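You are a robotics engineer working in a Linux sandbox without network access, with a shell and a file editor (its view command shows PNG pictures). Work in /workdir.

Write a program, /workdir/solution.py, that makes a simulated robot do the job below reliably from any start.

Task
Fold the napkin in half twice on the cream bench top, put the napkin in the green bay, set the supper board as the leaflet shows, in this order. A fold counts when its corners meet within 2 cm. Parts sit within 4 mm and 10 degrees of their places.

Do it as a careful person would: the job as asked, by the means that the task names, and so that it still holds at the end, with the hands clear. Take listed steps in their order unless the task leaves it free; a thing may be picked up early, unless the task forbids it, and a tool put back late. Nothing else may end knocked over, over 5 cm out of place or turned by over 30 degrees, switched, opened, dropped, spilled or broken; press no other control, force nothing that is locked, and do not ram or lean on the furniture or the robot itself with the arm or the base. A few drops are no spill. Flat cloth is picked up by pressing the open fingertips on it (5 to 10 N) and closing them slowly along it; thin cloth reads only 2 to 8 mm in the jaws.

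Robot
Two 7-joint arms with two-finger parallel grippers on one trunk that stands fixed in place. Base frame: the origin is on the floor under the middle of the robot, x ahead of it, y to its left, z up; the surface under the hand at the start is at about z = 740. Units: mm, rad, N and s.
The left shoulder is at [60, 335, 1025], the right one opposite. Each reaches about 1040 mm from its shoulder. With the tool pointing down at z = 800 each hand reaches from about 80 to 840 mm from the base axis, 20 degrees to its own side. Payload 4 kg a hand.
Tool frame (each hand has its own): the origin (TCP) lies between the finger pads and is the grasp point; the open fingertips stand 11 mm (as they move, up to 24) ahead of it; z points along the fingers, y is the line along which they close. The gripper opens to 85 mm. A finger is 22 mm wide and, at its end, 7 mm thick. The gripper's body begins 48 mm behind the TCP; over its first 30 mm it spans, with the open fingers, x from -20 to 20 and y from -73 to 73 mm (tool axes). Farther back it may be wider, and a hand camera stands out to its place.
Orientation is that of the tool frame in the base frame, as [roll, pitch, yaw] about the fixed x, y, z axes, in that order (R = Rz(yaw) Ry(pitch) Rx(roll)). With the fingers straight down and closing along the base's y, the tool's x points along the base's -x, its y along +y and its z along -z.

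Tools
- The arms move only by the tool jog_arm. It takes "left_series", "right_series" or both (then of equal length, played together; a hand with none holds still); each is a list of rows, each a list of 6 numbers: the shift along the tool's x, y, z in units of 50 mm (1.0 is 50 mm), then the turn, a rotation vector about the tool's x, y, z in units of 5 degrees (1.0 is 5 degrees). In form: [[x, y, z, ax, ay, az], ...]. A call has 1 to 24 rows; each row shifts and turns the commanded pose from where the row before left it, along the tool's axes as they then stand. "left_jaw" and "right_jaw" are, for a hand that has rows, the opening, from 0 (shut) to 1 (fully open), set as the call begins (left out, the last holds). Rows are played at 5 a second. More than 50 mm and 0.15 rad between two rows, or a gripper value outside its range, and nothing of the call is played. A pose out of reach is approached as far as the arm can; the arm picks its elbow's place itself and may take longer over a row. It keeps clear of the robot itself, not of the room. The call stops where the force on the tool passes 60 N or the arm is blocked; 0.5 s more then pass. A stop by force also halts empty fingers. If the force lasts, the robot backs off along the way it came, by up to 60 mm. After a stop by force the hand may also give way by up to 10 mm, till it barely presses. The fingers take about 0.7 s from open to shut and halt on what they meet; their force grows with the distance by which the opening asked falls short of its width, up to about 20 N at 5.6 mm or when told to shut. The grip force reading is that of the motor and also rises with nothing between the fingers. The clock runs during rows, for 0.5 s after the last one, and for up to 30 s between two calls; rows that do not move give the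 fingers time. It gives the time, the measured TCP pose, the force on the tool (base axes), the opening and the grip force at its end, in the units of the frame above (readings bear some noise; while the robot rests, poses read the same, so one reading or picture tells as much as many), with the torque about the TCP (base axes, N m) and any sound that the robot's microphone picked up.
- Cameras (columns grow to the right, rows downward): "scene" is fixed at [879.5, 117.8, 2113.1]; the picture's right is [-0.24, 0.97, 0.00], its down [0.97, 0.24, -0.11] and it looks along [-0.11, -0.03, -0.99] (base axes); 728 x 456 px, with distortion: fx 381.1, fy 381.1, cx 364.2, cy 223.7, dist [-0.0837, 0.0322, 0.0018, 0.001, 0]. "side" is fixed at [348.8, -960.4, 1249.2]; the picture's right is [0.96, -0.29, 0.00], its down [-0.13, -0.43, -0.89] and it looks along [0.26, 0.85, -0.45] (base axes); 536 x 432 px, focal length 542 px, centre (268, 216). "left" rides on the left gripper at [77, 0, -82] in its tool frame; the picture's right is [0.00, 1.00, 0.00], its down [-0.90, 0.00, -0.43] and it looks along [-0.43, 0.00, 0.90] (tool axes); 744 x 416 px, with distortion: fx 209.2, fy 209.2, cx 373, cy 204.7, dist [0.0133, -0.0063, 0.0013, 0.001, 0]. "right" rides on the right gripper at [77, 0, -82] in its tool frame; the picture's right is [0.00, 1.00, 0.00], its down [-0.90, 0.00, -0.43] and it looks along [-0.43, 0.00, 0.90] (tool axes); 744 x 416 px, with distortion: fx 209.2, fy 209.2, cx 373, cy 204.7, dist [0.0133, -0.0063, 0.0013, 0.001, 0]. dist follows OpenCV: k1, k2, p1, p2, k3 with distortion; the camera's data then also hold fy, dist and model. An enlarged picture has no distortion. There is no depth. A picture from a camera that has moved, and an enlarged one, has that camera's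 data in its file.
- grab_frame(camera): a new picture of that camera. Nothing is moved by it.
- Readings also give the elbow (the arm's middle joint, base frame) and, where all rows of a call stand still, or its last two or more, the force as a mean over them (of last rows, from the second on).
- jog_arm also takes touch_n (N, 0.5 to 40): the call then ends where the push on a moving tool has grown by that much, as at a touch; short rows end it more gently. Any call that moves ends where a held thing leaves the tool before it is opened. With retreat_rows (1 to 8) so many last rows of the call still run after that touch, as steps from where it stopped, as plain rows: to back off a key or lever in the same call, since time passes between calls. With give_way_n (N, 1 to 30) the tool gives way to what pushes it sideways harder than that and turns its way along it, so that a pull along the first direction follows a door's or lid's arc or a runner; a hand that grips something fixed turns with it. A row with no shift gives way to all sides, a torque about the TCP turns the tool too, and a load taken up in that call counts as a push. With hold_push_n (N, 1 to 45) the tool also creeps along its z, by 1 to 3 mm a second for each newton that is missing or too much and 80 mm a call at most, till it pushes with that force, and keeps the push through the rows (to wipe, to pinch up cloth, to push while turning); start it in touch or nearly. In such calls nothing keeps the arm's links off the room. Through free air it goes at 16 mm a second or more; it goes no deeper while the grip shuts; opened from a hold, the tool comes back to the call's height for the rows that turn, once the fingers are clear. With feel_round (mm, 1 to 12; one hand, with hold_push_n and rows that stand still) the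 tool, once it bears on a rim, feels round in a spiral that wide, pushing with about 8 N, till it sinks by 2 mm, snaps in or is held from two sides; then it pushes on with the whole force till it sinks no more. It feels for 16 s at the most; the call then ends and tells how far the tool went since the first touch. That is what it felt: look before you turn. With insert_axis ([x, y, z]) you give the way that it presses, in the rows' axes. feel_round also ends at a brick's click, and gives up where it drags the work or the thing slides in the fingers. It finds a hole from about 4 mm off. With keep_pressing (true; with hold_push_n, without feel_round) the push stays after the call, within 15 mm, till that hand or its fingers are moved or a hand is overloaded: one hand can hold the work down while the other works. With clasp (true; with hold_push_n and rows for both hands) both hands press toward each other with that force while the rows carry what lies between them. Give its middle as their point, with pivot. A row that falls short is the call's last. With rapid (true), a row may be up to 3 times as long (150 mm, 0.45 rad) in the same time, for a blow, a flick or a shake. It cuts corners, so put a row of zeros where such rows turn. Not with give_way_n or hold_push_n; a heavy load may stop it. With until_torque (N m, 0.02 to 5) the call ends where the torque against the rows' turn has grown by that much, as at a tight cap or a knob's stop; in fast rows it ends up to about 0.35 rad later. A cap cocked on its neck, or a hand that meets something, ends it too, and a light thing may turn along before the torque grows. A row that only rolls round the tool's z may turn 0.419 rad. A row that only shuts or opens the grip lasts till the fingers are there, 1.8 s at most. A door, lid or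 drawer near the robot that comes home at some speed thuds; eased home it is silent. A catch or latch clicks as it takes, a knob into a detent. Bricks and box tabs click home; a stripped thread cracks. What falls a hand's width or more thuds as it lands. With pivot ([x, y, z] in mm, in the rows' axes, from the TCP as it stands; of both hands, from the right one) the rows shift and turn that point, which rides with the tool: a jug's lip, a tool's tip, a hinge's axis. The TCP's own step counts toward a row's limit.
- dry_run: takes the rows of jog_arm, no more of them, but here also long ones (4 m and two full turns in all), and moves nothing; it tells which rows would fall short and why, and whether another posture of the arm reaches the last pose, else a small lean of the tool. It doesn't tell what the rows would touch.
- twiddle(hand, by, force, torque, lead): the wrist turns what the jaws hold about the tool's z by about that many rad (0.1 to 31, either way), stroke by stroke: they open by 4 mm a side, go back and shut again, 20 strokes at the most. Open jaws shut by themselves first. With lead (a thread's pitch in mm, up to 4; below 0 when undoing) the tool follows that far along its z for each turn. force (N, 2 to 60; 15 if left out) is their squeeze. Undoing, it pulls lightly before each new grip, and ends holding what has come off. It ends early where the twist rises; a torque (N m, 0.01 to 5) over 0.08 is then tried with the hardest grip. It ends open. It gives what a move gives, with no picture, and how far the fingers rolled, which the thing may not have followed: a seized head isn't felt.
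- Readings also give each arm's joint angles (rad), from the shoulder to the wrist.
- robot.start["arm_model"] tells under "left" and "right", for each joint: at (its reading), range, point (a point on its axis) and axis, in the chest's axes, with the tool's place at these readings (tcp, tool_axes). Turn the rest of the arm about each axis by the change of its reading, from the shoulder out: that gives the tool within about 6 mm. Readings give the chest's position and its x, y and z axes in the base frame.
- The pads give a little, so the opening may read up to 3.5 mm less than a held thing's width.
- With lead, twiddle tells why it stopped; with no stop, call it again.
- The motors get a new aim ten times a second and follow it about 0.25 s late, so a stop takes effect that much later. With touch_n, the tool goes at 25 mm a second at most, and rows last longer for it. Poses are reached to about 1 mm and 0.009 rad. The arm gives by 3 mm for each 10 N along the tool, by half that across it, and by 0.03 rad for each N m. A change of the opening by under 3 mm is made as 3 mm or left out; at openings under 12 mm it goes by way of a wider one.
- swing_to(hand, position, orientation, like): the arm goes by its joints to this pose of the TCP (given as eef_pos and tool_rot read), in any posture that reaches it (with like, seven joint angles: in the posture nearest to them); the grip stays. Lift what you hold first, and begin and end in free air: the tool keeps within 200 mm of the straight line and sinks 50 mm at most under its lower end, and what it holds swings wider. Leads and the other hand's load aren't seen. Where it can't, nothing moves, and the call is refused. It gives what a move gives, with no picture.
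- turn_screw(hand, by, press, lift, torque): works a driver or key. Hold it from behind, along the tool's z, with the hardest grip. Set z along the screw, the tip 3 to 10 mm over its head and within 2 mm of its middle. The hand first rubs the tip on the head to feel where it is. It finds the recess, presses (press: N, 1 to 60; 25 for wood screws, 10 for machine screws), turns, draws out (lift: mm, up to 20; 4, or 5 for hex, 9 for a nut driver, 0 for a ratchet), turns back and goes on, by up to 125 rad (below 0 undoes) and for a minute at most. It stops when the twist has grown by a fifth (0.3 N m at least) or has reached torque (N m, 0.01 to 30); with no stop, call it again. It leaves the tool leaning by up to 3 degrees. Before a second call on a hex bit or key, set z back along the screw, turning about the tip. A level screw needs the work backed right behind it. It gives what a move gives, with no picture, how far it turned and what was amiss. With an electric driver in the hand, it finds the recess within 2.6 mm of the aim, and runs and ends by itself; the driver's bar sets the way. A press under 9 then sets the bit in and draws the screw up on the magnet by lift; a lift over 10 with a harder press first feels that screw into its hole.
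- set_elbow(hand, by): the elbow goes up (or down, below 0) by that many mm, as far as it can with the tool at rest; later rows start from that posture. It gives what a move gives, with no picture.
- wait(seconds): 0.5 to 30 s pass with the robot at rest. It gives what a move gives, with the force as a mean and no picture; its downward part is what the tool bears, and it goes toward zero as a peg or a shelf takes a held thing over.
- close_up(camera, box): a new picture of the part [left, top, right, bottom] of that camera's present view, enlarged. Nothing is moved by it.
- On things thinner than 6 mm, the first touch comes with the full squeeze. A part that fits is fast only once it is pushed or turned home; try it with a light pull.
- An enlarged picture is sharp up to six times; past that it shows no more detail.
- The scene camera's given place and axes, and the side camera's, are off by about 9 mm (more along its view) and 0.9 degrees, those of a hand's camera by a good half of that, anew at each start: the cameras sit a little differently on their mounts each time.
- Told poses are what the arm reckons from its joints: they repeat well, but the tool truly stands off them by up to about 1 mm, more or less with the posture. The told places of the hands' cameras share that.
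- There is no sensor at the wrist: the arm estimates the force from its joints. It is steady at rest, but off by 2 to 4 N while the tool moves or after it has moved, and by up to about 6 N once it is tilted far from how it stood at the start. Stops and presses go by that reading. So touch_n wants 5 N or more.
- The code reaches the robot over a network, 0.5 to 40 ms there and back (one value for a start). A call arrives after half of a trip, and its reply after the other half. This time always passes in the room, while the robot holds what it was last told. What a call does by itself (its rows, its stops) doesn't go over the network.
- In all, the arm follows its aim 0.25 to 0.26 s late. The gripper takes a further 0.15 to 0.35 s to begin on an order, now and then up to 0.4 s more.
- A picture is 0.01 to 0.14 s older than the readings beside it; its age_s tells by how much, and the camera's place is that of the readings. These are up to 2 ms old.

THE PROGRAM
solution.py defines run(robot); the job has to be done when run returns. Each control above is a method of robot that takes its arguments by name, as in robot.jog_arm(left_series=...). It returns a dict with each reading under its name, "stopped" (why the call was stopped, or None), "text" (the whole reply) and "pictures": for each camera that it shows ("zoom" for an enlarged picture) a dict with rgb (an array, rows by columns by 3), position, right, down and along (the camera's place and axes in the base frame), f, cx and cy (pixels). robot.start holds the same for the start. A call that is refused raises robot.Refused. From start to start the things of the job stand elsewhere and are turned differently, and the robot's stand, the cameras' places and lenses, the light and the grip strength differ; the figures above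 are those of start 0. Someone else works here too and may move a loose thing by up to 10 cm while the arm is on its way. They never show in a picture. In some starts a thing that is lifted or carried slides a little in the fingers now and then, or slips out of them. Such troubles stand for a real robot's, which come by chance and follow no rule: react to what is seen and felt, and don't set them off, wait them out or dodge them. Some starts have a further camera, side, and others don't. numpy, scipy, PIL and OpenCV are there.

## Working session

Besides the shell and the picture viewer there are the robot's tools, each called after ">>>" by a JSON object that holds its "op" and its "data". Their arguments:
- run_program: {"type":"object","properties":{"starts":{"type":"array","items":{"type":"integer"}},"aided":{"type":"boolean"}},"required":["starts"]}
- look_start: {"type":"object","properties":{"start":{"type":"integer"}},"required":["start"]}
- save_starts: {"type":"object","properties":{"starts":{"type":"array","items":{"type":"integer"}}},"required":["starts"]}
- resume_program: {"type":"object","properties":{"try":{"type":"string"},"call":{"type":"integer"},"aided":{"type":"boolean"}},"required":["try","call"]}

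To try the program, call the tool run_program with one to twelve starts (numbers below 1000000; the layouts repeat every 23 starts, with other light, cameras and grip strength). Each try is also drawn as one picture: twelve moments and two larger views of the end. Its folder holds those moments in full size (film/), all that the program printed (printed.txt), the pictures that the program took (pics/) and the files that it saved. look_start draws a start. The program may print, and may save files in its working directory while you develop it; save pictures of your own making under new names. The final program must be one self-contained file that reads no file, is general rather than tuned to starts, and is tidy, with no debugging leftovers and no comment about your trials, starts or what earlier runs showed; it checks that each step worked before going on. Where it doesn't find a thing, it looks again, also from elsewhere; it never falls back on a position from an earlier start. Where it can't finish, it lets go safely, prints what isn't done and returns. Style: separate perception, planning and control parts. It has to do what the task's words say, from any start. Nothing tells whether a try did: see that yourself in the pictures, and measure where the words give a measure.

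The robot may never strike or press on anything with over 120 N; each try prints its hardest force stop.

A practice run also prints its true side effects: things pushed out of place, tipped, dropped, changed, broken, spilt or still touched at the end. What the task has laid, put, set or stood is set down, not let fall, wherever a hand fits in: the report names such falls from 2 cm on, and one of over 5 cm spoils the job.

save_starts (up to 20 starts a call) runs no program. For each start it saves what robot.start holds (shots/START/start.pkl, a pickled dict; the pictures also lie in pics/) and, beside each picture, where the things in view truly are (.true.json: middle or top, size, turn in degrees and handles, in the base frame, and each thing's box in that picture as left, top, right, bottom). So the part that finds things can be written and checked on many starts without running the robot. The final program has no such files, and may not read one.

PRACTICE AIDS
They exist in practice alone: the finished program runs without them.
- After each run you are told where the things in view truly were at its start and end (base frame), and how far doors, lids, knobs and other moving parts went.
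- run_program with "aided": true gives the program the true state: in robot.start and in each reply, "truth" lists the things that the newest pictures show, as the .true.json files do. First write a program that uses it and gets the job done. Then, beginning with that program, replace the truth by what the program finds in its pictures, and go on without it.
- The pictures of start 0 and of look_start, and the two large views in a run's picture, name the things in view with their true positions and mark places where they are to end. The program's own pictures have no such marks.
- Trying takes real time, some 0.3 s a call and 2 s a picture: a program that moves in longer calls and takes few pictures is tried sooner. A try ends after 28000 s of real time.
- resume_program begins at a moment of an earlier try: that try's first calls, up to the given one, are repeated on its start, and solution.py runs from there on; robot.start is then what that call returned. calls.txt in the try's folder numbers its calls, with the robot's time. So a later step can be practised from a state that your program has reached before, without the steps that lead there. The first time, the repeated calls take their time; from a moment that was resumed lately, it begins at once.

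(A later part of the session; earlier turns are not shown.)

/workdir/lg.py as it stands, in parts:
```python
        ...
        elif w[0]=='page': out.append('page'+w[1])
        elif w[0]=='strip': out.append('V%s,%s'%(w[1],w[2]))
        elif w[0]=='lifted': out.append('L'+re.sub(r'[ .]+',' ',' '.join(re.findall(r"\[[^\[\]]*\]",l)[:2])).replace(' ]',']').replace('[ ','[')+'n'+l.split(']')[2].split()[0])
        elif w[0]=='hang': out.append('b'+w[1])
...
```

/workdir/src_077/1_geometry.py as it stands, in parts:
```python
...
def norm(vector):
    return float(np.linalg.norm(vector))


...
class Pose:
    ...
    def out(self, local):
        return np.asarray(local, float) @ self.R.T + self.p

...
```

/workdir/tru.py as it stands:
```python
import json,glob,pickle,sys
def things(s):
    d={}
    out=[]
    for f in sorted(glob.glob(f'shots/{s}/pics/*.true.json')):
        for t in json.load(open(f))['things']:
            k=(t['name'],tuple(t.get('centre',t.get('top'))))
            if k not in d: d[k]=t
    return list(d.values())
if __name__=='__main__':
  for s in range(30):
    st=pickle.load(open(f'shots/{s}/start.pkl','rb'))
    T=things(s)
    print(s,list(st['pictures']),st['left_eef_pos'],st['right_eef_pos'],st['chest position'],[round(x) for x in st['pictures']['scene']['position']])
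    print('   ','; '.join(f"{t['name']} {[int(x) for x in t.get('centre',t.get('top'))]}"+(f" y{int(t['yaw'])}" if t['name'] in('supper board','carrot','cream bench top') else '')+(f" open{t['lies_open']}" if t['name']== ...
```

```bash
cd /workdir; cat t25.py
```

```text
# mock run: kinematic robot, recorded or synthetic looks.  t25.py run_dir first_look last_look
import sys,re,os,glob,json,pickle,time
os.chdir('/workdir'); src=open('solution.py').read().replace("open('log.txt', 'w')","sys.stdout")
exec(compile(src,'solution.py','exec'))
from tru import things
def SNAPC(*a): return ''
def PEEK(*a): return ''
SIDEV=TIPV=SNAPG=LOCAL=PEEK
true_corners=lambda: np.zeros((4,3))
CURE=CLOSED=0
def pic(path):
    j=json.load(open(path.replace('.png','.json'))); j['rgb']=cv2.imread(path)[:,:,::-1].copy(); return j
class Bot:
    Refused=KeyError
    def __init__(s,st): s.start=st; s.r={k:v for k,v in st.items() if k!='pictures'}; s.r['stopped']=None; s.worst=0
    def jog_arm(s,**k):
        r=s.r=dict(s.r)
        for h in HANDS:
            if h+'_series' not in k: continue
            P=Pose(np.array(r[h+'_eef_pos'],float),Rotation.from_euler('xyz',r[h+'_tool_rot']).as_matrix())
            for row in k[h+'_series']:
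                assert norm(row[:3])<=1.001 and norm(row[3:])*np.radians(5)<=.1501,row
                Q=P@Pose(np.array(row[:3])*50,rot(np.radians(5)*np.array(row[3:])))
                if k.get('touch_n') and Q.out([0,0,22])[2]<TOP+3: break
                P=Q; st=ARMS[h].stretch(P)
                if st>735: print('   !! stretch',h,round(st),BENCH.into(P.p))
            r[h+'_eef_pos']=P.p.tolist(); r[h+'_tool_rot']=Rotation.from_matrix(P.R).as_euler('xyz').tolist()
            if h+'_jaw' in k: r[h+'_width']=max(2.1,85*k[h+'_jaw'])
        return r
class Fake:
    red,yellow='r','y'
    def __init__(s,fr,hx,hy): s.fr,s.h=fr,(hx,hy)
    def sample(s,im,pts):
        l=s.fr.into(pts)[...,:2]; ins=(np.abs(l)<s.h).all(-1); line=(np.abs(wrap(l,38.5))<2.5).any(-1)&(np.abs(l)<np.array(s.h)-8).all(-1)
        return np.where(ins&~line,1.,.05).astype(np.float32) if im=='r' else np.where(ins,0.,.2).astype(np.float32)
d=sys.argv[1]; s=int(d.split('start')[1]); T=things(s); g=lambda n:[t for t in T if t['name']==n]
st=pickle.load(open(f'shots/{s}/start.pkl','rb'))
b=g('cream bench top')[0]; BENCH=bench=Pose.level(b['top'],np.radians(b['yaw']+90))
bd=g('green bay')[0]; board=Pose.level(bd['top'],np.radians(bd['yaw'])); board=board.moved(board.R@[100,0,0])
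parts=[Part(k,Pose.level(t['centre'],np.radians(t.get('yaw',0)))) for k in {s.kind for s in LEAFLET} for t in g(k.name)]
parts=[p for p in parts if bench.into(p.pose.p)[1]<70 or p.kind.name!='candle ring']
L=[l for l in open(f'runs/{d}/log.txt') if re.match(r'o\d\d ',l)]; F=sorted(glob.glob(f'runs/{d}/pics/*_zoom.png'))[-len(L):]
LOOKS=list(zip(L,F))[int(sys.argv[2]):int(sys.argv[3])+1]
class Place: pass
place=Place(); place.bench,place.board=bench,board; place.rig=Rig(Spy(Bot(st))); ARMS=place.rig.arms
state={}
class Mock(Folder):
    def find(s): return np.array(g('napkin')[0]['centre'])
    def look(s,height=2.,distances=(),hand=None):
        if LOOKS:
            l,f=LOOKS.pop(0); C=bench.out(np.array([[float(x) for x in w.split(',')] for w in l.split('|')[1].split()[:4]])); print(l[:3])
            v=View(pic(f),np.zeros(6),(0,0)); pts=grid(Pose.level(bench.out([100,400,0]),0),150,150,10); r=v.sample(v.red,pts); y=v.sample(v.yellow,pts); ok=r<np.nanpercentile(r,30)
            v=View(pic(f),np.zeros(6),(np.nanmedian(r[ok])-0.05,np.nanmedian(y[ok])-0.2)); s.cloth=Cloth(v,Pose.level(C.mean(0),bench.yaw,2),380)
        else:
            fr=state.setdefault('fr',Pose.level(bench.out([-170,300,0]),bench.yaw)); s.cloth=Cloth(Fake(fr,*state.setdefault('h',[154,154])),Pose.level(fr.p,bench.yaw,height),380)
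        s.middle=s.cloth.middle; return s.cloth
    def draw(s,pulls):
        super().draw(pulls)
        if len(pulls)==2: state['fr']=Pose.level(s.middle+27*unit(sum(toward(p.headings[-1]) for p in pulls.values())),pulls['left'].headings[-1]+np.pi/4)
    def slide(s,a,b):
        super().slide(a,b); fr=state['fr']; r=unit(flat(a-fr.p)); t=np.cross(UP,r); d=flat(b-a); state['fr']=Pose.level(fr.p+(d@r)*r+.25*(d@t)*t,fr.yaw+(d@t)/295)
    def shove(s,a,b,*k,**kk):
        print('SHOVE',bench.into(a.p)[:2].round(),round(np.degrees(wrap(a.yaw-bench.yaw))),bench.into(b.p)[:2].round(),round(np.degrees(wrap(b.yaw-bench.yaw)))); r=super().shove(a,b,*k,**kk); state['fr']=b@a.inverse()@state['fr'] if r else state['fr']; return r
    def take_line(s,cloth,frame,*k):
        r=super().take_line(cloth,frame,*k); LOOKS.clear(); state['h']=[154,154]; state['line']=frame; return r
    def open_square(s,fr):
        state['undo']=1; return super().open_square(fr)
    def open_strip(s,fr):
        state['open']=1; return super().open_strip(fr)
    def fold_again(s,fr,*k):
        state['undo']=0; return super().fold_again(fr,*k)
    def strip_flaw(s,fr):
        super().strip_flaw(fr); state['n']=state.get('n',0)+1; return 30 if state['n']==1 else 3
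    def square_flaw(s,fr): super().square_flaw(fr); return 3
    def hang(s,edge): super().hang(edge); state['h']=[154,154]
def slip(hands):
    Rig.slip_off(place.rig,hands); P=place.rig.pose(hands[0])
    if len(hands)==2: state['fr']=state['line']; state['h']=[154,75.5]
    elif state.get('undo'): fr=state['fr']; d=max([fr.turned(k*np.pi/2) for k in range(4)],key=lambda q:q.into(P.p)[0]); state['fr']=d.along(100); state['h']=[154,75.5]
    else: state['fr']=Pose.level(P.p-65*bench.R[:,0],bench.yaw); state['h']=[75.5,75.5]
place.rig.slip_off=slip
def look(cam,points=None):
    P=place.rig.pose(cam); state['k']=state.get('k',0)+1; return Fake(Pose.level(P.p-20*P.R[:,0],P.yaw).along(0,12*(state['k']==1)),77,76)
place.rig.look=look
f=Mock(place); f.room=Room(Surroundings(bench,board,parts)); t0=time.time()
f.deliver(f.fold()); print('mock done',round(time.time()-t0))
```

>>> {"op": "run_program", "data": {"starts": [0,1,2,3,5,7,9,10,18,20], "aided": true}}

```text
start 0: the program ran to its end; ended at 2000 s after 1023 calls; force stops 1, the hardest at 60 N; side effects: none; picture: runs/079_start0/film.png
truly, at the start (base frame, mm): napkin middle [689.0, 391.0, 754.0], its own corners [[719.0, 417.0, 740.0], [767.0, 352.0, 741.0], [667.0, 270.0, 744.0], [620.0, 516.0, 741.0]], 35% lying open; cream bench top top [840.0, 130.0, 740.0], turned -90.0 degrees; green bay top [730.0, 60.0, 752.0], turned -90.0 degrees; milk bottle middle [681.0, -400.0, 786.0], turned -165.0 degrees; candle holder middle [556.0, 103.0, 757.0], turned 154.0 degrees; clementine middle [570.0, 15.0, 760.0], turned -110.0 degrees; mince pie middle [563.0, -109.0, 751.0], turned -1.0 degrees; mince pie middle [565.0, -211.0, 751.0], turned -168.0 degrees; candle middle [641.0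, -319.0, 766.0], turned 61.0 degrees; candle ring middle [579.0, 197.0, 744.0], turned -71.0 degrees; carrot middle [768.0, -303.0, 749.0], turned 20.0 degrees; candle rest middle [555.0, -290.0, 748.0], turned -90.0 degrees; supper board middle [730.0, -40.0, 753.0], turned -90.0 degrees
truly, at the end (base frame, mm): napkin middle [729.0, 56.0, 758.0], its own corners [[801.0, 133.0, 757.0], [799.0, 112.0, 755.0], [797.0, 131.0, 755.0], [802.0, 145.0, 764.0]], 26% lying open; cream bench top top [840.0, 130.0, 740.0], turned -90.0 degrees; green bay top [730.0, 60.0, 752.0], turned -90.0 degrees; milk bottle middle [681.0, -400.0, 786.0], turned -165.0 degrees; candle holder middle [555.0, 103.0, 757.0], turned 153.0 degrees; clementine middle [570.0, 15.0, 760.0], turned -110.0 degrees; mince pie middle [563.0, -109.0, 751.0], turned -1.0 degrees; mince pie middle [565.0, -211.0, 751.0], turned -168.0 degrees; candle middle [641.0, -319.0, 766.0], turned 61.0 degrees; candle ring middle [558.0, 183.0, 744.0], turned -87.0 degrees; carrot middle [768.0, -303.0, 749.0], turned 20.0 degrees; supper board middle [730.0, -40.0, 753.0], turned -90.0 degrees; leaflet middle [1025.0, -108.0, 873.0], turned -98.0 degrees

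start 1: the program ran to its end; ended at 721 s after 383 calls; force stops 0; side effects: none; picture: runs/079_start1/film.png
truly, at the start (base frame, mm): napkin middle [280.0, 704.0, 754.0], its own corners [[283.0, 758.0, 741.0], [367.0, 730.0, 750.0], [384.0, 621.0, 742.0], [143.0, 700.0, 741.0]], 36% lying open; cream bench top top [573.0, 615.0, 740.0], turned -45.0 degrees; green bay top [545.0, 488.0, 752.0], turned -45.0 degrees; milk bottle middle [797.0, 117.0, 786.0], turned 117.0 degrees; candle holder middle [438.0, 373.0, 757.0], turned 46.0 degrees; clementine middle [485.0, 300.0, 760.0], turned -23.0 degrees; mince pie middle [543.0, 239.0, 751.0], turned -53.0 degrees; mince pie middle [587.0, 159.0, 751.0], turned 54.0 degrees; candle middle [658.0, 185.0, 766.0], turned 51.0 degrees; candle ring middle [358.0, 395.0, 744.0], turned 169.0 degrees; carrot middle [764.0, 202.0, 749.0], turned 40.0 degrees; supper board middle [615.0, 417.0, 753.0], turned -45.0 degrees; candle rest middle [668.0, 117.0, 748.0], turned -45.0 degrees
truly, at the end (base frame, mm): napkin middle [278.0, 680.0, 742.0], its own corners [[428.0, 714.0, 741.0], [400.0, 510.0, 741.0], [94.0, 558.0, 742.0], [183.0, 847.0, 741.0]], 86% lying open; cream bench top top [573.0, 615.0, 740.0], turned -45.0 degrees; green bay top [563.0, 446.0, 752.0], turned -42.0 degrees; milk bottle middle [797.0, 117.0, 786.0], turned 117.0 degrees; candle holder middle [452.0, 369.0, 757.0], turned 52.0 degrees; clementine middle [485.0, 300.0, 760.0], turned -23.0 degrees; mince pie middle [543.0, 239.0, 751.0], turned -53.0 degrees; mince pie middle [587.0, 159.0, 751.0], turned 54.0 degrees; candle middle [658.0, 185.0, 766.0], turned 51.0 degrees; candle ring middle [415.0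, 337.0, 744.0], turned 141.0 degrees; carrot middle [769.0, 196.0, 750.0], turned 45.0 degrees
the napkin could not be spread out

start 2: the program ran to its end; ended at 1250 s after 645 calls; force stops 0; side effects: none; picture: runs/079_start2/film.png
truly, at the start (base frame, mm): napkin middle [653.0, 288.0, 755.0], its own corners [[676.0, 315.0, 741.0], [737.0, 261.0, 741.0], [672.0, 187.0, 741.0], [540.0, 365.0, 741.0]], 32% lying open; cream bench top top [840.0, 30.0, 740.0], turned -90.0 degrees; green bay top [730.0, -40.0, 752.0], turned -90.0 degrees; milk bottle middle [766.0, -468.0, 786.0], turned -176.0 degrees; candle holder middle [545.0, -58.0, 757.0], turned -55.0 degrees; clementine middle [576.0, 104.0, 760.0], turned 109.0 degrees; mince pie middle [565.0, -148.0, 751.0], turned -52.0 degrees; mince pie middle [569.0, -241.0, 751.0], turned -81.0 degrees; candle middle [594.0, -491.0, 766.0], turned 140.0 degrees; candle ring middle [688.0, 112.0, 744.0], turned -69.0 degrees; carrot middle [694.0, -386.0, 749.0], turned -1.0 degrees; candle rest middle [555.0, -390.0, 748.0], turned -90.0 degrees; supper board middle [730.0, -140.0, 753.0], turned -90.0 degrees
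truly, at the end (base frame, mm): napkin middle [652.0, 310.0, 748.0], its own corners [[716.0, 199.0, 741.0], [695.0, 224.0, 752.0], [756.0, 403.0, 741.0], [753.0, 386.0, 750.0]], 36% lying open; cream bench top top [840.0, 30.0, 740.0], turned -90.0 degrees; green bay top [730.0, -40.0, 752.0], turned -90.0 degrees; milk bottle middle [766.0, -468.0, 786.0], turned -176.0 degrees; candle holder middle [545.0, -58.0, 757.0], turned -55.0 degrees; clementine middle [566.0, 52.0, 760.0], turned 108.0 degrees; mince pie middle [565.0, -148.0, 751.0], turned -52.0 degrees; mince pie middle [569.0, -241.0, 751.0], turned -81.0 degrees; candle middle [594.0, -491.0, 766.0], turned 140.0 degrees; candle ring middle [681.0, -508.0, 744.0], turned -103.0 degrees; carrot middle [694.0, -386.0, 749.0], turned -1.0 degrees; supper board middle [730.0, -140.0, 753.0], turned -90.0 degrees
the napkin is out of reach

start 3: the program ran to its end; ended at 829 s after 436 calls; force stops 0; side effects: sb holder on the floor; picture: runs/079_start3/film.png
truly, at the start (base frame, mm): napkin middle [642.0, 238.0, 754.0], its own corners [[662.0, 276.0, 741.0], [729.0, 235.0, 741.0], [664.0, 151.0, 741.0], [513.0, 302.0, 741.0]], 36% lying open; cream bench top top [840.0, -20.0, 740.0], turned -90.0 degrees; green bay top [730.0, -90.0, 752.0], turned -90.0 degrees; milk bottle middle [767.0, -539.0, 786.0], turned 11.0 degrees; candle holder middle [565.0, 82.0, 757.0], turned 68.0 degrees; clementine middle [542.0, -185.0, 760.0], turned -102.0 degrees; mince pie middle [561.0, -258.0, 751.0], turned -92.0 degrees; mince pie middle [555.0, -371.0, 751.0], turned -87.0 degrees; candle middle [657.0, -518.0, 766.0], turned 120.0 degrees; candle ring middle [580.0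, -13.0, 744.0], turned -16.0 degrees; carrot middle [715.0, -464.0, 749.0], turned 7.0 degrees; candle rest middle [555.0, -440.0, 748.0], turned -90.0 degrees; supper board middle [730.0, -190.0, 753.0], turned -90.0 degrees
truly, at the end (base frame, mm): napkin middle [684.0, 215.0, 744.0], its own corners [[753.0, 114.0, 741.0], [545.0, 97.0, 758.0], [552.0, 389.0, 743.0], [853.0, 335.0, 743.0]], 80% lying open; cream bench top top [840.0, -20.0, 740.0], turned -90.0 degrees; green bay top [759.0, -168.0, 752.0], turned -97.0 degrees; milk bottle middle [767.0, -539.0, 786.0], turned 11.0 degrees; candle holder middle [466.0, 21.0, 17.0], turned 87.0 degrees; clementine middle [542.0, -185.0, 760.0], turned -102.0 degrees; mince pie middle [561.0, -258.0, 751.0], turned -92.0 degrees; mince pie middle [555.0, -371.0, 751.0], turned -87.0 degrees; candle middle [657.0, -518.0, 766.0], turned 120.0 degrees; candle ring middle [579.0, -20.0, 744.0], turned -4.0 degrees; carrot middle [715.0, -481.0, 750.0], turned -3.0 degrees; leaflet middle [1029.0, -94.0, 873.0], turned -89.0 degrees; supper board middle [747.0, -267.0, 753.0], turned -97.0 degrees; candle rest middle [555.0, -440.0, 748.0], turned -90.0 degrees
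the napkin could not be spread out

start 5: the program ran to its end; ended at 1071 s after 560 calls; force stops 0; side effects: none; picture: runs/079_start5/film.png
truly, at the start (base frame, mm): napkin middle [753.0, -354.0, 755.0], its own corners [[804.0, -353.0, 741.0], [780.0, -435.0, 741.0], [687.0, -448.0, 741.0], [738.0, -213.0, 742.0]], 36% lying open; cream bench top top [651.0, -608.0, 740.0], turned -135.0 degrees; green bay top [523.0, -580.0, 752.0], turned -135.0 degrees; milk bottle middle [167.0, -833.0, 786.0], turned 16.0 degrees; candle holder middle [401.0, -449.0, 757.0], turned -133.0 degrees; clementine middle [351.0, -497.0, 760.0], turned -149.0 degrees; mince pie middle [269.0, -593.0, 751.0], turned -19.0 degrees; mince pie middle [109.0, -776.0, 751.0], turned 119.0 degrees; candle middle [243.0, -671.0, 766.0], turned 54.0 degrees; candle ring middle [484.0, -370.0, 744.0], turned 135.0 degrees; carrot middle [304.0, -891.0, 749.0], turned -49.0 degrees; candle rest middle [152.0, -704.0, 748.0], turned -135.0 degrees
truly, at the end (base frame, mm): napkin middle [701.0, -315.0, 748.0], its own corners [[741.0, -184.0, 741.0], [746.0, -197.0, 749.0], [805.0, -396.0, 750.0], [807.0, -388.0, 741.0]], 35% lying open; cream bench top top [651.0, -608.0, 740.0], turned -135.0 degrees; green bay top [523.0, -580.0, 752.0], turned -135.0 degrees; milk bottle middle [167.0, -833.0, 786.0], turned 16.0 degrees; candle holder middle [401.0, -449.0, 757.0], turned -133.0 degrees; clementine middle [351.0, -497.0, 760.0], turned -149.0 degrees; mince pie middle [269.0, -593.0, 751.0], turned -19.0 degrees; mince pie middle [109.0, -776.0, 751.0], turned 119.0 degrees; candle middle [243.0, -671.0, 766.0], turned 54.0 degrees; candle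 ring middle [484.0, -370.0, 744.0], turned 135.0 degrees; carrot middle [304.0, -891.0, 749.0], turned -49.0 degrees
the napkin is out of reach

start 7: the program ran to its end; ended at 2716 s after 1367 calls; force stops 0; side effects: none; picture: runs/079_start7/film.png
truly, at the start (base frame, mm): napkin middle [649.0, 192.0, 755.0], its own corners [[659.0, 237.0, 741.0], [735.0, 202.0, 746.0], [721.0, 75.0, 745.0], [511.0, 228.0, 741.0]], 37% lying open; cream bench top top [840.0, -70.0, 740.0], turned -90.0 degrees; green bay top [730.0, -140.0, 752.0], turned -90.0 degrees; milk bottle middle [568.0, -401.0, 786.0], turned -45.0 degrees; candle holder middle [524.0, -99.0, 757.0], turned -80.0 degrees; clementine middle [558.0, -193.0, 760.0], turned 37.0 degrees; mince pie middle [568.0, -293.0, 751.0], turned -105.0 degrees; mince pie middle [590.0, -588.0, 751.0], turned 111.0 degrees; candle middle [855.0, -500.0, 766.0], turned 33.0 degrees; candle ring middle [570.0, -35.0, 744.0], turned -85.0 degrees; carrot middle [712.0, -516.0, 749.0], turned -10.0 degrees; candle rest middle [555.0, -490.0, 748.0], turned -90.0 degrees; supper board middle [730.0, -240.0, 753.0], turned -90.0 degrees
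truly, at the end (base frame, mm): napkin middle [670.0, 246.0, 747.0], its own corners [[801.0, 310.0, 741.0], [725.0, 130.0, 741.0], [684.0, 106.0, 743.0], [757.0, 299.0, 741.0]], 40% lying open; cream bench top top [840.0, -70.0, 740.0], turned -90.0 degrees; green bay top [762.0, -175.0, 752.0], turned -96.0 degrees; milk bottle middle [568.0, -401.0, 786.0], turned -45.0 degrees; candle holder middle [515.0, -122.0, 757.0], turned -83.0 degrees; clementine middle [558.0, -193.0, 760.0], turned 37.0 degrees; mince pie middle [568.0, -293.0, 751.0], turned -105.0 degrees; mince pie middle [590.0, -588.0, 751.0], turned 111.0 degrees; candle middle [855.0, -500.0, 766.0], turned 33.0 degrees; candle ring middle [570.0, -35.0, 744.0], turned -85.0 degrees; carrot middle [712.0, -516.0, 749.0], turned -10.0 degrees; supper board middle [752.0, -274.0, 753.0], turned -96.0 degrees
the napkin is out of reach

start 9: the program ran to its end; ended at 1261 s after 672 calls; force stops 0; side effects: none; picture: runs/079_start9/film.png
truly, at the start (base frame, mm): napkin middle [692.0, 393.0, 757.0], its own corners [[718.0, 434.0, 741.0], [776.0, 372.0, 752.0], [712.0, 326.0, 741.0], [578.0, 474.0, 741.0]], 32% lying open; cream bench top top [840.0, 130.0, 740.0], turned -90.0 degrees; green bay top [730.0, 60.0, 752.0], turned -90.0 degrees; milk bottle middle [576.0, -398.0, 786.0], turned -138.0 degrees; candle holder middle [544.0, 67.0, 757.0], turned -37.0 degrees; clementine middle [568.0, -17.0, 760.0], turned -148.0 degrees; mince pie middle [576.0, -121.0, 751.0], turned 172.0 degrees; mince pie middle [695.0, -391.0, 751.0], turned -126.0 degrees; candle middle [843.0, -342.0, 766.0], turned 44.0 degrees; candle ring middle [605.0, 215.0, 744.0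], turned 100.0 degrees; carrot middle [681.0, -294.0, 749.0], turned 10.0 degrees; candle rest middle [555.0, -290.0, 748.0], turned -90.0 degrees; supper board middle [730.0, -40.0, 753.0], turned -90.0 degrees
truly, at the end (base frame, mm): napkin middle [710.0, 432.0, 746.0], its own corners [[825.0, 508.0, 742.0], [695.0, 287.0, 746.0], [686.0, 281.0, 741.0], [811.0, 482.0, 740.0]], 39% lying open; cream bench top top [840.0, 130.0, 740.0], turned -90.0 degrees; green bay top [730.0, 60.0, 752.0], turned -90.0 degrees; milk bottle middle [576.0, -398.0, 786.0], turned -138.0 degrees; candle holder middle [544.0, 67.0, 757.0], turned -37.0 degrees; clementine middle [568.0, -17.0, 760.0], turned -148.0 degrees; mince pie middle [576.0, -121.0, 751.0], turned 172.0 degrees; mince pie middle [695.0, -391.0, 751.0], turned -126.0 degrees; candle middle [843.0, -342.0, 766.0], turned 44.0 degrees; candle ring middle [552.0, -202.0, 744.0], turned 30.0 degrees; carrot middle [681.0, -294.0, 749.0], turned 10.0 degrees; supper board middle [730.0, -40.0, 753.0], turned -90.0 degrees
the napkin is out of reach

start 10: the program ran to its end; ended at 1277 s after 661 calls; force stops 0; side effects: sb ring on the floor; picture: runs/079_start10/film.png
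truly, at the start (base frame, mm): napkin middle [674.0, 239.0, 755.0], its own corners [[711.0, 274.0, 741.0], [757.0, 208.0, 752.0], [683.0, 139.0, 741.0], [564.0, 319.0, 741.0]], 35% lying open; cream bench top top [840.0, 30.0, 740.0], turned -90.0 degrees; green bay top [762.0, -252.0, 752.0], turned 93.0 degrees; milk bottle middle [644.0, -483.0, 786.0], turned -134.0 degrees; candle holder middle [562.0, -15.0, 757.0], turned -120.0 degrees; clementine middle [575.0, -113.0, 760.0], turned -84.0 degrees; mince pie middle [586.0, -213.0, 751.0], turned -72.0 degrees; mince pie middle [574.0, -307.0, 751.0], turned -66.0 degrees; candle middle [839.0, -455.0, 766.0], turned 6.0 degrees; candle ring middle [534.0, 66.0, 744.0], turned 114.0 degrees; carrot middle [667.0, -416.0, 749.0], turned -1.0 degrees; candle rest middle [555.0, -390.0, 748.0], turned -90.0 degrees
truly, at the end (base frame, mm): napkin middle [652.0, 257.0, 744.0], its own corners [[528.0, 410.0, 755.0], [806.0, 345.0, 741.0], [781.0, 86.0, 741.0], [495.0, 140.0, 759.0]], 80% lying open; cream bench top top [840.0, 30.0, 740.0], turned -90.0 degrees; green bay top [774.0, -336.0, 752.0], turned 87.0 degrees; milk bottle middle [644.0, -483.0, 786.0], turned -134.0 degrees; candle holder middle [562.0, -15.0, 757.0], turned -120.0 degrees; clementine middle [575.0, -113.0, 760.0], turned -84.0 degrees; mince pie middle [586.0, -213.0, 751.0], turned -72.0 degrees; mince pie middle [574.0, -307.0, 751.0], turned -66.0 degrees; candle middle [839.0, -455.0, 766.0], turned 6.0 degrees; candle ring middle [285.0, 68.0, 4.0], turned 90.0 degrees; carrot middle [668.0, -446.0, 750.0], turned 1.0 degrees
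the napkin could not be spread out

start 18: the program ran to its end; ended at 1358 s after 680 calls; force stops 0; side effects: none; picture: runs/079_start18/film.png
truly, at the start (base frame, mm): napkin middle [682.0, 228.0, 756.0], its own corners [[714.0, 276.0, 741.0], [754.0, 191.0, 743.0], [693.0, 154.0, 741.0], [586.0, 336.0, 741.0]], 33% lying open; cream bench top top [840.0, -70.0, 740.0], turned -90.0 degrees; green bay top [730.0, -140.0, 752.0], turned -90.0 degrees; milk bottle middle [878.0, -549.0, 786.0], turned 5.0 degrees; candle holder middle [545.0, -153.0, 757.0], turned 11.0 degrees; clementine middle [553.0, -233.0, 760.0], turned -90.0 degrees; mince pie middle [537.0, -352.0, 751.0], turned -63.0 degrees; mince pie middle [782.0, -513.0, 751.0], turned 120.0 degrees; candle middle [610.0, -549.0, 766.0], turned -123.0 degrees; candle ring middle [545.0, 40.0, 744.0], turned 165.0 degrees; carrot middle [656.0, -494.0, 749.0], turned 1.0 degrees; candle rest middle [555.0, -490.0, 748.0], turned -90.0 degrees; supper board middle [730.0, -240.0, 753.0], turned -90.0 degrees
truly, at the end (base frame, mm): napkin middle [785.0, 278.0, 751.0], its own corners [[891.0, 390.0, 748.0], [726.0, 236.0, 741.0], [703.0, 404.0, 741.0], [839.0, 341.0, 759.0]], 34% lying open; cream bench top top [840.0, -70.0, 740.0], turned -90.0 degrees; green bay top [730.0, -140.0, 752.0], turned -90.0 degrees; milk bottle middle [878.0, -549.0, 786.0], turned 5.0 degrees; candle holder middle [545.0, -153.0, 757.0], turned 11.0 degrees; clementine middle [553.0, -233.0, 760.0], turned -90.0 degrees; mince pie middle [537.0, -352.0, 751.0], turned -63.0 degrees; mince pie middle [782.0, -513.0, 751.0], turned 120.0 degrees; candle middle [610.0, -549.0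, 766.0], turned -123.0 degrees; candle ring middle [545.0, 40.0, 744.0], turned 165.0 degrees; carrot middle [656.0, -494.0, 749.0], turned 1.0 degrees; candle rest middle [555.0, -490.0, 748.0], turned -90.0 degrees
the napkin could not be spread out

start 20: the program ran to its end; ended at 901 s after 463 calls; force stops 0; side effects: none; picture: runs/079_start20/film.png
truly, at the start (base frame, mm): napkin middle [271.0, 755.0, 755.0], its own corners [[268.0, 787.0, 741.0], [343.0, 790.0, 741.0], [352.0, 726.0, 741.0], [134.0, 715.0, 741.0]], 34% lying open; cream bench top top [538.0, 650.0, 740.0], turned -45.0 degrees; green bay top [509.0, 523.0, 752.0], turned -45.0 degrees; milk bottle middle [853.0, 280.0, 786.0], turned -74.0 degrees; candle holder middle [394.0, 418.0, 757.0], turned -51.0 degrees; clementine middle [457.0, 303.0, 760.0], turned -57.0 degrees; mince pie middle [801.0, 138.0, 751.0], turned -145.0 degrees; mince pie middle [539.0, 239.0, 751.0], turned -28.0 degrees; candle middle [716.0, 117.0, 766.0], turned 134.0 degrees; candle ring middle [382.0, 347.0, 744.0], turned -43.0 degrees; carrot middle [766.0, 202.0, 749.0], turned 48.0 degrees; supper board middle [580.0, 452.0, 753.0], turned -45.0 degrees; candle rest middle [633.0, 152.0, 748.0], turned -45.0 degrees
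truly, at the end (base frame, mm): napkin middle [283.0, 688.0, 743.0], its own corners [[432.0, 768.0, 741.0], [407.0, 515.0, 741.0], [101.0, 566.0, 750.0], [156.0, 824.0, 745.0]], 87% lying open; cream bench top top [538.0, 650.0, 740.0], turned -45.0 degrees; green bay top [583.0, 474.0, 752.0], turned -41.0 degrees; milk bottle middle [853.0, 280.0, 786.0], turned -74.0 degrees; candle holder middle [394.0, 418.0, 757.0], turned -51.0 degrees; clementine middle [457.0, 303.0, 760.0], turned -57.0 degrees; mince pie middle [801.0, 138.0, 751.0], turned -145.0 degrees; mince pie middle [539.0, 239.0, 751.0], turned -28.0 degrees; candle middle [716.0, 117.0, 766.0], turned 134.0 degrees; candle ring middle [382.0, 347.0, 744.0], turned -43.0 degrees; carrot middle [766.0, 202.0, 750.0], turned 48.0 degrees
the napkin could not be spread out
```

```bash
cd /workdir; python3 - <<'E'
s=open('/workdir/lg.py').read()
import re
i=s.index("        elif w[0]=='lifted'"); j=s.index('\n',i)
s=s[:i]+"""        elif w[0]=='lifted': b=re.findall(r'\\[([^\\[\\]]*)\\]',l)[:2]; out.append('L'+'|'.join(','.join(x.replace('.','').split()) for x in b)+'n'+l.split(']')[2].split()[0])"""+s[j:]
s=s.replace("out.append('V%s,%s'%(w[1],w[2]))","out.append('V%s,%s'%(w[1],w[2]))")
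open('/workdir/lg.py','w').write(s)
E
python3 lg.py 079 | sed 's/|[0-9]*:/|/g' | cut -c1-1500
```

```text
0 |.33 ---T141 pull |.58 T-TT177 pull |.64 T-TT205 HANG |.88 --TT35 SD@99 P2.1/9.7 <48/19> F1@126 f1[2,7,8] V32,56 P3.7 L100,106|100,108n30 b0 <50> F2@152 f2[30,11] UNDO2@152 <49> page2.1 page2.1 <25/81> <25/81> sm <44/61> sm f1[21,16,15] UNDO1@197 <46/55> <45/57> HANG |.81 -T--44 sl |.89 TT--41 sl |.89 TT-T40 berth |.93 TT--48 sl |.92 TT--46 berth |.93 TT--49 sl |.93 TT-T47 SD@301 P2.1/9.9 <27/34> F1@329 f1[2,8,6] V32,66 P2.8 L93,105|97,120n25 <25/37> sm !short right [ -6.7 -17.7   3.6 <24/38> sm f1[4,17,6] UNDO1@365 <23/36> <23/37> HANG <25/85> TTTT103 HANG <36/199> --TT138 pull <41/141> TTT-155 pull <64/197> --TT172 pull <102/183> T--T133 pull <111/219> ---T125 pull <293/107> ---T146 pull <263/109> T---143 pull |.78 T---102 berth |.84 TT-T80 berth |.88 TTTT50 sl |.91 TT-T23 sl |.90 TT-T24 SD@590 P2.1/3.2 <11/22> F1@617 f1[9,1,4] V20,56 P3.2 L100,109|112,103n25 b1 <17> F2@643 f2[13,7] UNDO2@643 <17> page2.8 page2.8 <164/9> <164/9> sm <144/15> sm <139/41> sm !STOP 714 row 2 (right hand): t <108/42> sm f1[6,11,15] UNDO1@719 <111/41> HANG |.85 TTT-49 sl |.90 TTTT44 SD@769 P5.3/2.3 <41/26> F1@797 f1[8,14,5] UNDO1@797 <44/22> HANG <196/38> ----183 pull |.65 T-TT150 pull |.70 T-TT145 HANG |.84 T-TT35 sl |.86 T-T-27 sl |.86 T-T-26 sl |.88 T-TT30 SD@927 P2.3/9.9 <15/13> F1@955 f1[3,4,3] V20,66 P5.3 L93,89|95,93n22 b1 <19> F2@982 f2[4,5] <25> P4.4 <34> <33> f3=23 DE@1022
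1 |.34 -T-T148 pull |.53 T-TT199 pull |.67 T-TT151 HANG |.75 T-T-55 berth |.79 T---75 sl |.82 -T--67 berth |.77 T---77 sl |.79 -T--70 berth |.76 T---105 pull |.77 TT-T64 berth |.66 T---148 pull |.67 T-T-140 pull |.71 T-T-96 berth |.66 T---167 pull |.63 T-T-129 pull |.77 TT-T59 berth |.80 TT-T60 sl |.80 TT-T50 berth |.82 TT--54 sl |.82 TT--53 berth |.85 TT--53 sl |.83 TT-T44 sl |.85 T---45 sl |.85 TT--56 pull |.76 TT--51 berth |.86 TT--53 sl |.82 TT--51 sl |.82 TT--50 berth |.83 TT--52 sl |.82 TT--50 berth !the napkin could not be spread
2 |.31 ---T157 pull |.62 T--T207 HANG |.85 -TTT30 sl |.87 -TTT36 SD@126 P1.9/1.9 <5/3> F1@153 f1[1,2,3] V20,66 P2.7 L95,98|96,98n27 b0 <6> F2@180 f2[2,3] UNDO2@180 <5> page1.9 page1.9 <7/133> <7/133> sm <28/115> sm f1[315,3,20] UNDO1@224 <30/116> <30/115> HANG <21/228> -T--146 pull <32/209> TTT-129 pull <15/233> -T--148 pull <16/227> -TT-168 pull <15/225> ---T116 pull |.40 TTT-266 pull <51/284> ---T113 pull |.55 T-TT168 pull |.57 T-TT163 HANG |.86 -TTT20 sl |.92 -TTT16 SD@439 P1.9/1.9 <29/36> F1@467 f1[19,21,5] UNDO1@467 <28/36> HANG <30/228> TT--150 pull <30/223> T---102 pull <110/264> T-TT154 pull <111/237> T-TT149 HANG |.85 -T--34 sl |.90 -TTT30 SD@593 P2.3/1.9 <35/7> F1@621 f1[3,3,6] V32,56 P4.9 L68,108|95,116n36 <35/19> sm !short right [-12.9 -28.2   6.3 !the napkin is out of reach
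3 |.35 ---T146 pull |.57 T-TT205 HANG |.80 TTTT35 sl |.83 -TTT41 sl |.86 TTTT30 sl |.84 -T-T49 HANG |.79 -TTT53 sl |.85 -TT-38 sl |.84 TT-T48 HANG |.72 ---T77 sl |.78 ---T69 sl |.78 ---T61 sl |.76 ----53 sl |.77 ----47 berth |.79 ---T64 sl |.81 ---T66 sl |.81 ---T65 HANG |.74 --T-53 sl |.78 --T-54 sl |.82 --T-54 sl |.87 --T-57 sl |.86 --T-46 sl |.88 --T-50 HANG MISS |.78 --T-56 sl |.80 --TT47 sl |.84 --TT51 sl |.82 --TT50 sl |.82 --TT51 sl |.84 --TT57 HANG |.75 T-TT53 sl !the napkin could not be spread
5 |.34 --T-152 pull MISS |.58 T-T-156 pull |.87 T-TT76 SD@74 P9.2/2.3 <10/25> F1@100 f1[0,11,4] UNDO1@100 <9/24> HANG <11/14> TT--104 pull <5/6> -TT-148 pull <164/145> TT-T214 pull <162/16> T--T131 pull MISS <108/138> -TT-209 pull <109/139> -TT-200 pull <101/147> TTT-140 pull <114/161> -TTT147 pull <25/16> -T--165 pull <24/26> -T--154 pull <21/22> ----121 pull <87/58> -T--173 pull <40/42> ----166 pull <40/89> ---T117 pull <41/90> --T-164 pull <27/94> -T--160 pull <40/99> -T--182 pull <27/94> -TTT175 pull <210/127> --T-174 pull <285/98> --T-172 pull <269/72> --TT131 pull <280/71> T-TT127 HANG |.79 T-TT72 sl |.85 T-TT70 SD@507 P2.3/2.0 <13/10> F1@535 f1[7,2,11] V20,66 P2.9 L96,100|91,112n29 <15/12> sm !short left [-17.9  36.2   9.2] !the napkin is out of reach
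7 |.35 -T-T154 pull |.63 T-TT194 HANG |.82 -T-T43 sl |.88 TTTT32 sl |.88 TTTT33 sl |.91 TTTT37 sl |.90 TTTT37 SD@118 P6.4/8.4 <23/20> F1@144 f1[2,8,6] V32,66 P7.7 L106,108|118,125n20 <39/51> sm <32/46> sm f1[11,21,9] UNDO1@180 <28/43> <28/43> HANG <51/200> --T-152 pull <32/172> T--T153 pull <32/209> T-TT149 HANG |.83 --TT38 sl |.89 --T-24 SD@293 P2.0/2.4 <18/23> F1@319 f1[11,11,5] V20,56 P2.4 L101,99|82,123n21 <34/17> sm <28/20> sm f1[8,20,8] UNDO1@354 <29/21> HANG <37/37> ----124 pull <24/34> ---T135 pull <23/37> ----131 pull <21/22> ----101 pull <21/23> ----106 pull <36/32> ----106 pull <33/28> ---T161 pull <50/25> T--T145 HANG <264/22> T-TT102 pull <256/97> TT-T173 pull <262/85> T-TT127 pull <282/83> --TT139 pull <279/83> -TT-130 pull <287/68> -T--132 pull <277/88> TT--132 pull <288/90> TT--141 pull <287/86> -T--127 pull <282/79> T--T138 pull <274/86> TT--134 pull <266/87> TT--133 pull !STOP 699 row 1 (left hand): th <253/88> TT--132 HANG |.83 TTTT30 sl |.89 TTTT30 SD@745 P2.4/8.4 <11/16> F1@771 f1[2,4,5] V20,66 P2.4 L103,107|112,104n29 b1 <77> F2@796 f2[19,6] UNDO2@796 <80> page2.0 page2.0 <145/76> <145/76> sm <116/83> sm f1[4,15,15] UNDO1@837 <119/76> <117/76> HANG <93/238> T---184 pull |.42 T-TT130 pull <33/265> -T-T143 pull <36/265> -T--155 pull |.48 -TT-197 pull |.51 -TT-147 pull <297/179> TT--131 pull <290/183> TTT-153 HANG |.79 TTTT51 sl |.92 T-TT13 SD@1031 P3.5/2.0 <6/5> F1@1058 f1[7,2,7] V32,56 P4.4 L100,106|100,111n42 b0 <46> F2@1082 f2[23,11] UNDO2@1082 <45> pag
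9 |.32 ---T173 pull |.60 T-TT186 pull |.63 T-TT170 HANG |.86 -TTT29 SD@147 P2.5/2.2 <16/10> F1@174 f1[0,3,4] V20,56 P2.5 L95,104|96,108n28 b0 <29> F2@200 f2[18,10] UNDO2@200 !STOP 206 row 2 (left hand): th <30> page2.2 page2.2 <31/83> <31/83> sm <47/100> sm f1[10,10,15] UNDO1@244 <48/104> <48/104> HANG <117/49> -T--201 pull <140/24> --TT113 pull <140/13> -TT-139 pull <136/51> -T--142 pull <132/61> -T--134 pull <136/87> T--T192 pull <135/92> ---T162 pull <151/142> --TT119 pull |.63 -T--128 pull |.67 -T--115 pull <135/293> TT--107 berth |.72 TTT-89 berth |.73 -TTT92 berth |.73 -TT-92 berth |.77 TTT-95 sl |.78 TTT-89 sl |.77 TTT-85 HANG <108/297> TT--94 HANG <202/256> -T--70 sl |.82 -T-T52 sl |.82 -T-T40 sl |.82 -T-T39 sl |.84 T--T57 sl |.87 TTTT21 sl |.87 TTTT27 SD@619 P2.2/2.2 <37/11> F1@647 f1[5,8,7] V20,66 P2.5 L90,75|115,101n26 <29/11> sm !short right [ -5.9 -12.7  58.7 !the napkin is out of reach
10 |.35 ---T165 pull |.64 T-TT190 HANG |.93 TTT-25 sl |.96 TTTT7 SD@90 P2.4/8.8 <8/11> F1@118 f1[0,4,6] V32,66 P2.8 L92,84|86,96n27 <9/5> sm !short right [ -9.3 -21.7   5.7 <11/6> sm <10/5> sm f1[0,1,6] V20,56 P8.8 L114,135|127,128n18 <29/30> sm <24/23> sm f1[8,15,5] UNDO1@208 <24/22> HANG <249/34> T--T173 pull <282/83> T-TT211 pull <266/48> -T-T116 pull |.44 -TTT133 pull <239/17> -T-T113 pull <206/23> ---T109 pull <290/96> ---T186 pull <297/86> --T-188 pull <287/114> ---T178 pull <304/170> -T--55 sl <307/175> -TTT58 sl <300/176> -TTT65 sl <298/224> T-T-62 sl |.82 TT-T60 sl |.89 T--T27 sl |.90 T--T26 HANG |.80 -TTT37 sl |.87 TT-T29 sl |.88 TT-T28 HANG |.81 -T-T29 sl |.88 TT-T27 sl |.88 TT-T27 HANG |.80 -T-T30 sl |.87 TT-T27 sl |.87 TT-T26 HANG |.80 -TTT31 sl |.86 TT-T28 sl |.86 TT-T28 sl |.85 TT-T36 sl |.87 TT-T26 HANG !the napkin could not be spread
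18 |.32 ---T160 pull MISS |.58 T-TT189 HANG |.90 -TT-39 sl |.92 TTT-27 sl |.91 -TT-28 SD@117 P2.8/9.6 <28/27> F1@145 f1[1,12,10] UNDO1@145 <17/23> <18/26> HANG <161/18> TT-T173 HANG <141/19> -T-T133 pull <120/5> TT--144 pull <145/35> T---137 pull <117/34> ---T132 pull <132/27> -T--124 pull <127/23> TTT-125 pull <145/38> ----117 pull <126/39> T-T-118 pull <124/35> ---T110 pull <135/47> T---99 pull <135/41> -T--119 pull <154/77> -T--115 pull <133/17> T-TT162 pull <134/19> TT-T173 HANG <204/16> -T-T169 pull <149/5> TT--155 pull <191/44> T---127 pull <168/39> ---T152 pull <157/38> -T-T130 pull <158/43> -T--114 pull <184/68> -TT-130 pull <163/72> --TT165 pull <161/68> --TT174 pull <167/51> TT--183 pull |.42 TT-T135 pull <203/126> T---101 pull <243/155> T---100 pull |.58 -TT-112 pull <73/177> -TT-163 pull !the napkin could not be spread
20 |.33 T---163 pull |.56 T-TT186 pull |.66 --TT151 pull |.43 T---142 pull |.41 -TT-144 pull |.41 TTT-162 pull |.40 -TT-161 pull |.39 T-T-196 pull |.49 T-T-133 pull |.62 --T-92 pull |.78 TTT-83 berth |.81 --TT86 berth |.81 --TT83 sl |.81 --TT84 HANG MISS |.43 -TT-92 pull |.49 TT--112 pull |.58 TT-T104 pull |.65 T--T118 pull |.71 TT--102 berth |.72 -T-T114 pull |.72 TT-T96 berth |.73 TT-T101 berth |.73 TT-T102 HANG |.61 --TT72 pull |.82 T-TT50 berth |.86 TT-T32 berth |.86 TT-T31 berth |.86 TT--33 sl |.85 TT--31 sl |.85 TTTT23 berth !the napkin could not be spread
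```

```bash
cd /workdir
cat om.py; python3 - <<'E'
import re,glob,numpy as np
for run in ('077','079'):
  for d in sorted(glob.glob(f'/workdir/runs/{run}_start*'),key=lambda d:int(d.split('start')[1])):
    L=open(d+'/log.txt').read().split('\n'); seen=0
    for i,l in enumerate(L):
        if l.startswith('  draw') and l.count('[[')==2:
            k=i
            while k<len(L) and not re.match(r'o\d+ ',L[k]): k+=1
            if k>=len(L): break
            pin=[re.search(r"'(\w)\w+', ([\d.]+)",x).groups() for x in L[i:k] if x.startswith('  pinch')]
            undo=any(x.startswith('UNDO1') for x in L[max(0,i-8):i])
            if seen and not undo: continue
            c=np.array([[int(x) for x in t.split(',')] for t in L[k].split('|')[1].split()[:4]])
            print(d[-11:].split('/')[-1],'UNDO' if undo else 'first',L[k][:3],pin,'sides',[int(np.linalg.norm(c[j]-c[(j+1)%4])) for j in range(4)],'z',c[:,2].tolist())
            seen=1
E
```

```text
import sys,glob,cv2,numpy as np,os
# om.py runprefix [cell]  -> montage of o*.png, one try after another
ds=sorted(glob.glob(f'runs/{sys.argv[1]}*')); w=int(sys.argv[2]) if len(sys.argv)>2 else 250
pat=sys.argv[3] if len(sys.argv)>3 else 'o*.png'
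cols=1500//w; ims=[]
for d in ds:
    for f in sorted(glob.glob(d+'/'+pat)):
        im=cv2.resize(cv2.imread(f),(w,w),interpolation=cv2.INTER_AREA); cv2.putText(im,d.split('start')[1]+' '+os.path.basename(f)[:-4],(3,14),0,.5,(0,0,0),2); ims.append(im)
while len(ims)%cols: ims.append(ims[0]*0)
cv2.imwrite('v/m.png',np.vstack([np.hstack(ims[i:i+cols]) for i in range(0,len(ims),cols)]))
077_start0 first o03 [('r', '3.2'), ('l', '2.1')] sides [294, 289, 299, 310] z [2, 2, 16, 8]
077_start2 first o02 [('r', '1.5'), ('l', '2.7')] sides [291, 292, 306, 308] z [1, 6, 5, 1]
077_start3 first o02 [('r', '1.7'), ('l', '5.2')] sides [307, 240, 302, 259] z [1, 5, 1, 1]
077_start5 first o02 [('l', '1.6'), ('r', '3.6')] sides [299, 277, 259, 295] z [9, 1, 1, 1]
077_start7 first o02 [('r', '2.0'), ('l', '2.0')] sides [244, 288, 303, 302] z [1, 3, 1, 1]
077_start9 first o03 [('r', '2.2'), ('l', '2.2')] sides [303, 290, 294, 287] z [8, 7, 5, 0]
077_start10 first o02 [('r', '1.5'), ('l', '2.0')] sides [301, 288, 285, 309] z [8, 0, 16, 9]
077_start13 first o07 [('r', '7.0'), ('l', '2.6')] sides [183, 247, 299, 270] z [1, 1, 1, 1]
077_start18 first o02 [('r', '8.8'), ('l', '2.0')] sides [305, 278, 291, 312] z [7, 11, 1, 2]
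077_start22 first o09 [('r', '1.4'), ('l', '2.5')] sides [165, 295, 304, 283] z [1, 1, 6, 7]
079_start0 first o03 [('r', '2.1'), ('l', '2.1')] sides [268, 292, 298, 299] z [0, 18, 13, 6]
079_start0 UNDO o12 [('r', '2.3'), ('l', '2.1')] sides [295, 254, 263, 246] z [1, 0, 10, 1]
079_start0 UNDO o24 [('r', '8.5'), ('l', '2.3')] sides [25, 195, 85, 292] z [14, 12, 1, 9]
079_start0 UNDO o46 [('r', '2.1'), ('l', '2.1')] sides [234, 286, 311, 297] z [1, 9, 6, 1]
079_start0 UNDO o50 [('r', '2.8'), ('l', '2.1')] sides [185, 38, 267, 196] z [1, 13, 42, 3]
079_start1 first o03 [('r', '2.1'), ('l', '2.1')] sides [198, 297, 244, 301] z [1, 10, 7, 1]
079_start2 first o02 [('r', '1.9'), ('l', '2.3')] sides [298, 278, 296, 311] z [1, 1, 1, 1]
079_start2 UNDO o12 [('r', '2.7'), ('l', '2.3')] sides [21, 250, 228, 215] z [2, 21, 1, 1]
079_start2 UNDO o25 [('r', '1.9'), ('l', '1.9')] sides [268, 228, 304, 30] z [10, 1, 1, 1]
079_start3 first o02 [('r', '1.7'), ('l', '4.9')] sides [306, 248, 287, 304] z [1, 0, 2, 1]
079_start5 UNDO o05 [('l', '3.6'), ('r', '2.0')] sides [11, 269, 14, 277] z [7, 1, 5, 4]
079_start7 first o02 [('r', '1.5'), ('l', '2.0')] sides [220, 295, 290, 285] z [1, 14, 7, 1]
079_start7 UNDO o12 [('r', '2.0'), ('l', '2.4')] sides [51, 100, 200, 269] z [1, 1, 4, 1]
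079_start7 UNDO o21 [('r', '2.4'), ('l', '3.3')] sides [37, 277, 37, 277] z [8, 4, 12, 1]
079_start7 UNDO o52 [('r', '4.0'), ('l', '2.0')] sides [93, 245, 238, 213] z [1, -1, 1, 5]
079_start7 UNDO o70 [('r', '2.9'), ('l', '1.5')] sides [175, 28, 272, 124] z [1, 14, 1, 25]
079_start9 first o03 [('r', '2.5'), ('l', '2.2')] sides [297, 280, 298, 311] z [5, 18, 12, 6]
079_start9 UNDO o12 [('r', '2.9'), ('l', '1.4')] sides [117, 261, 49, 218] z [0, 16, 1, 20]
079_start10 first o02 [('r', '2.0'), ('l', '1.5')] sides [302, 287, 303, 309] z [8, 15, 13, 9]
079_start10 UNDO o11 [('r', '2.8'), ('l', '2.4')] sides [249, 118, 34, 281] z [13, 1, 16, 17]
079_start18 first o02 [('r', '8.4'), ('l', '2.0')] sides [293, 283, 261, 312] z [2, 21, 1, 1]
079_start18 UNDO o08 [('r', '2.8'), ('l', '2.4')] sides [161, 137, 18, 294] z [13, 1, 3, 11]
079_start20 first o14 [('r', '0.0'), ('r', '1.8'), ('l', '2.4')] sides [90, 262, 170, 246] z [1, 1, 9, 1]
```

```bash
cd /workdir; cat > pk.py <<'E'
import sys,cv2,numpy as np
# pk.py cell cols run_start:file ...   montage of chosen pictures (optional crop share c=0.8)
w=int(sys.argv[1]); cols=int(sys.argv[2]); ims=[]; crop=1.0
for a in sys.argv[3:]:
    if a.startswith('c='): crop=float(a[2:]); continue
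    r,fs=a.split(':'); run,s=r.split('_')
    for f in fs.split(','):
        im=cv2.imread(f'runs/{run}_start{s}/{f}.png')
        if im is None: continue
        H,W=im.shape[:2]; im=im[int(H*(1-crop)/2):int(H*(1+crop)/2),int(W*(1-crop)/2):int(W*(1+crop)/2)]
        im=cv2.resize(im,(w,int(w*H/W)),interpolation=cv2.INTER_AREA); cv2.putText(im,f'{s} {f}',(3,im.shape[0]-5),0,.5,(0,0,0),2); ims.append(im)
h=max(i.shape[0] for i in ims); ims=[np.pad(i,((0,h-i.shape[0]),(0,0),(0,0))) for i in ims]
while len(ims)%cols: ims.append(ims[0]*0)
cv2.imwrite('v/m.png',np.vstack([np.hstack(ims[i:i+cols]) for i in range(0,len(ims),cols)]))
E
python3 pk.py 330 4 c=0.85 079_0:o03 079_2:o02 079_3:o02 079_7:o02 079_9:o03 079_10:o02 079_18:o02 079_1:o03 077_5:o02 077_2:o02 077_13:o07 077_22:o09
```

```text
(no output)
```

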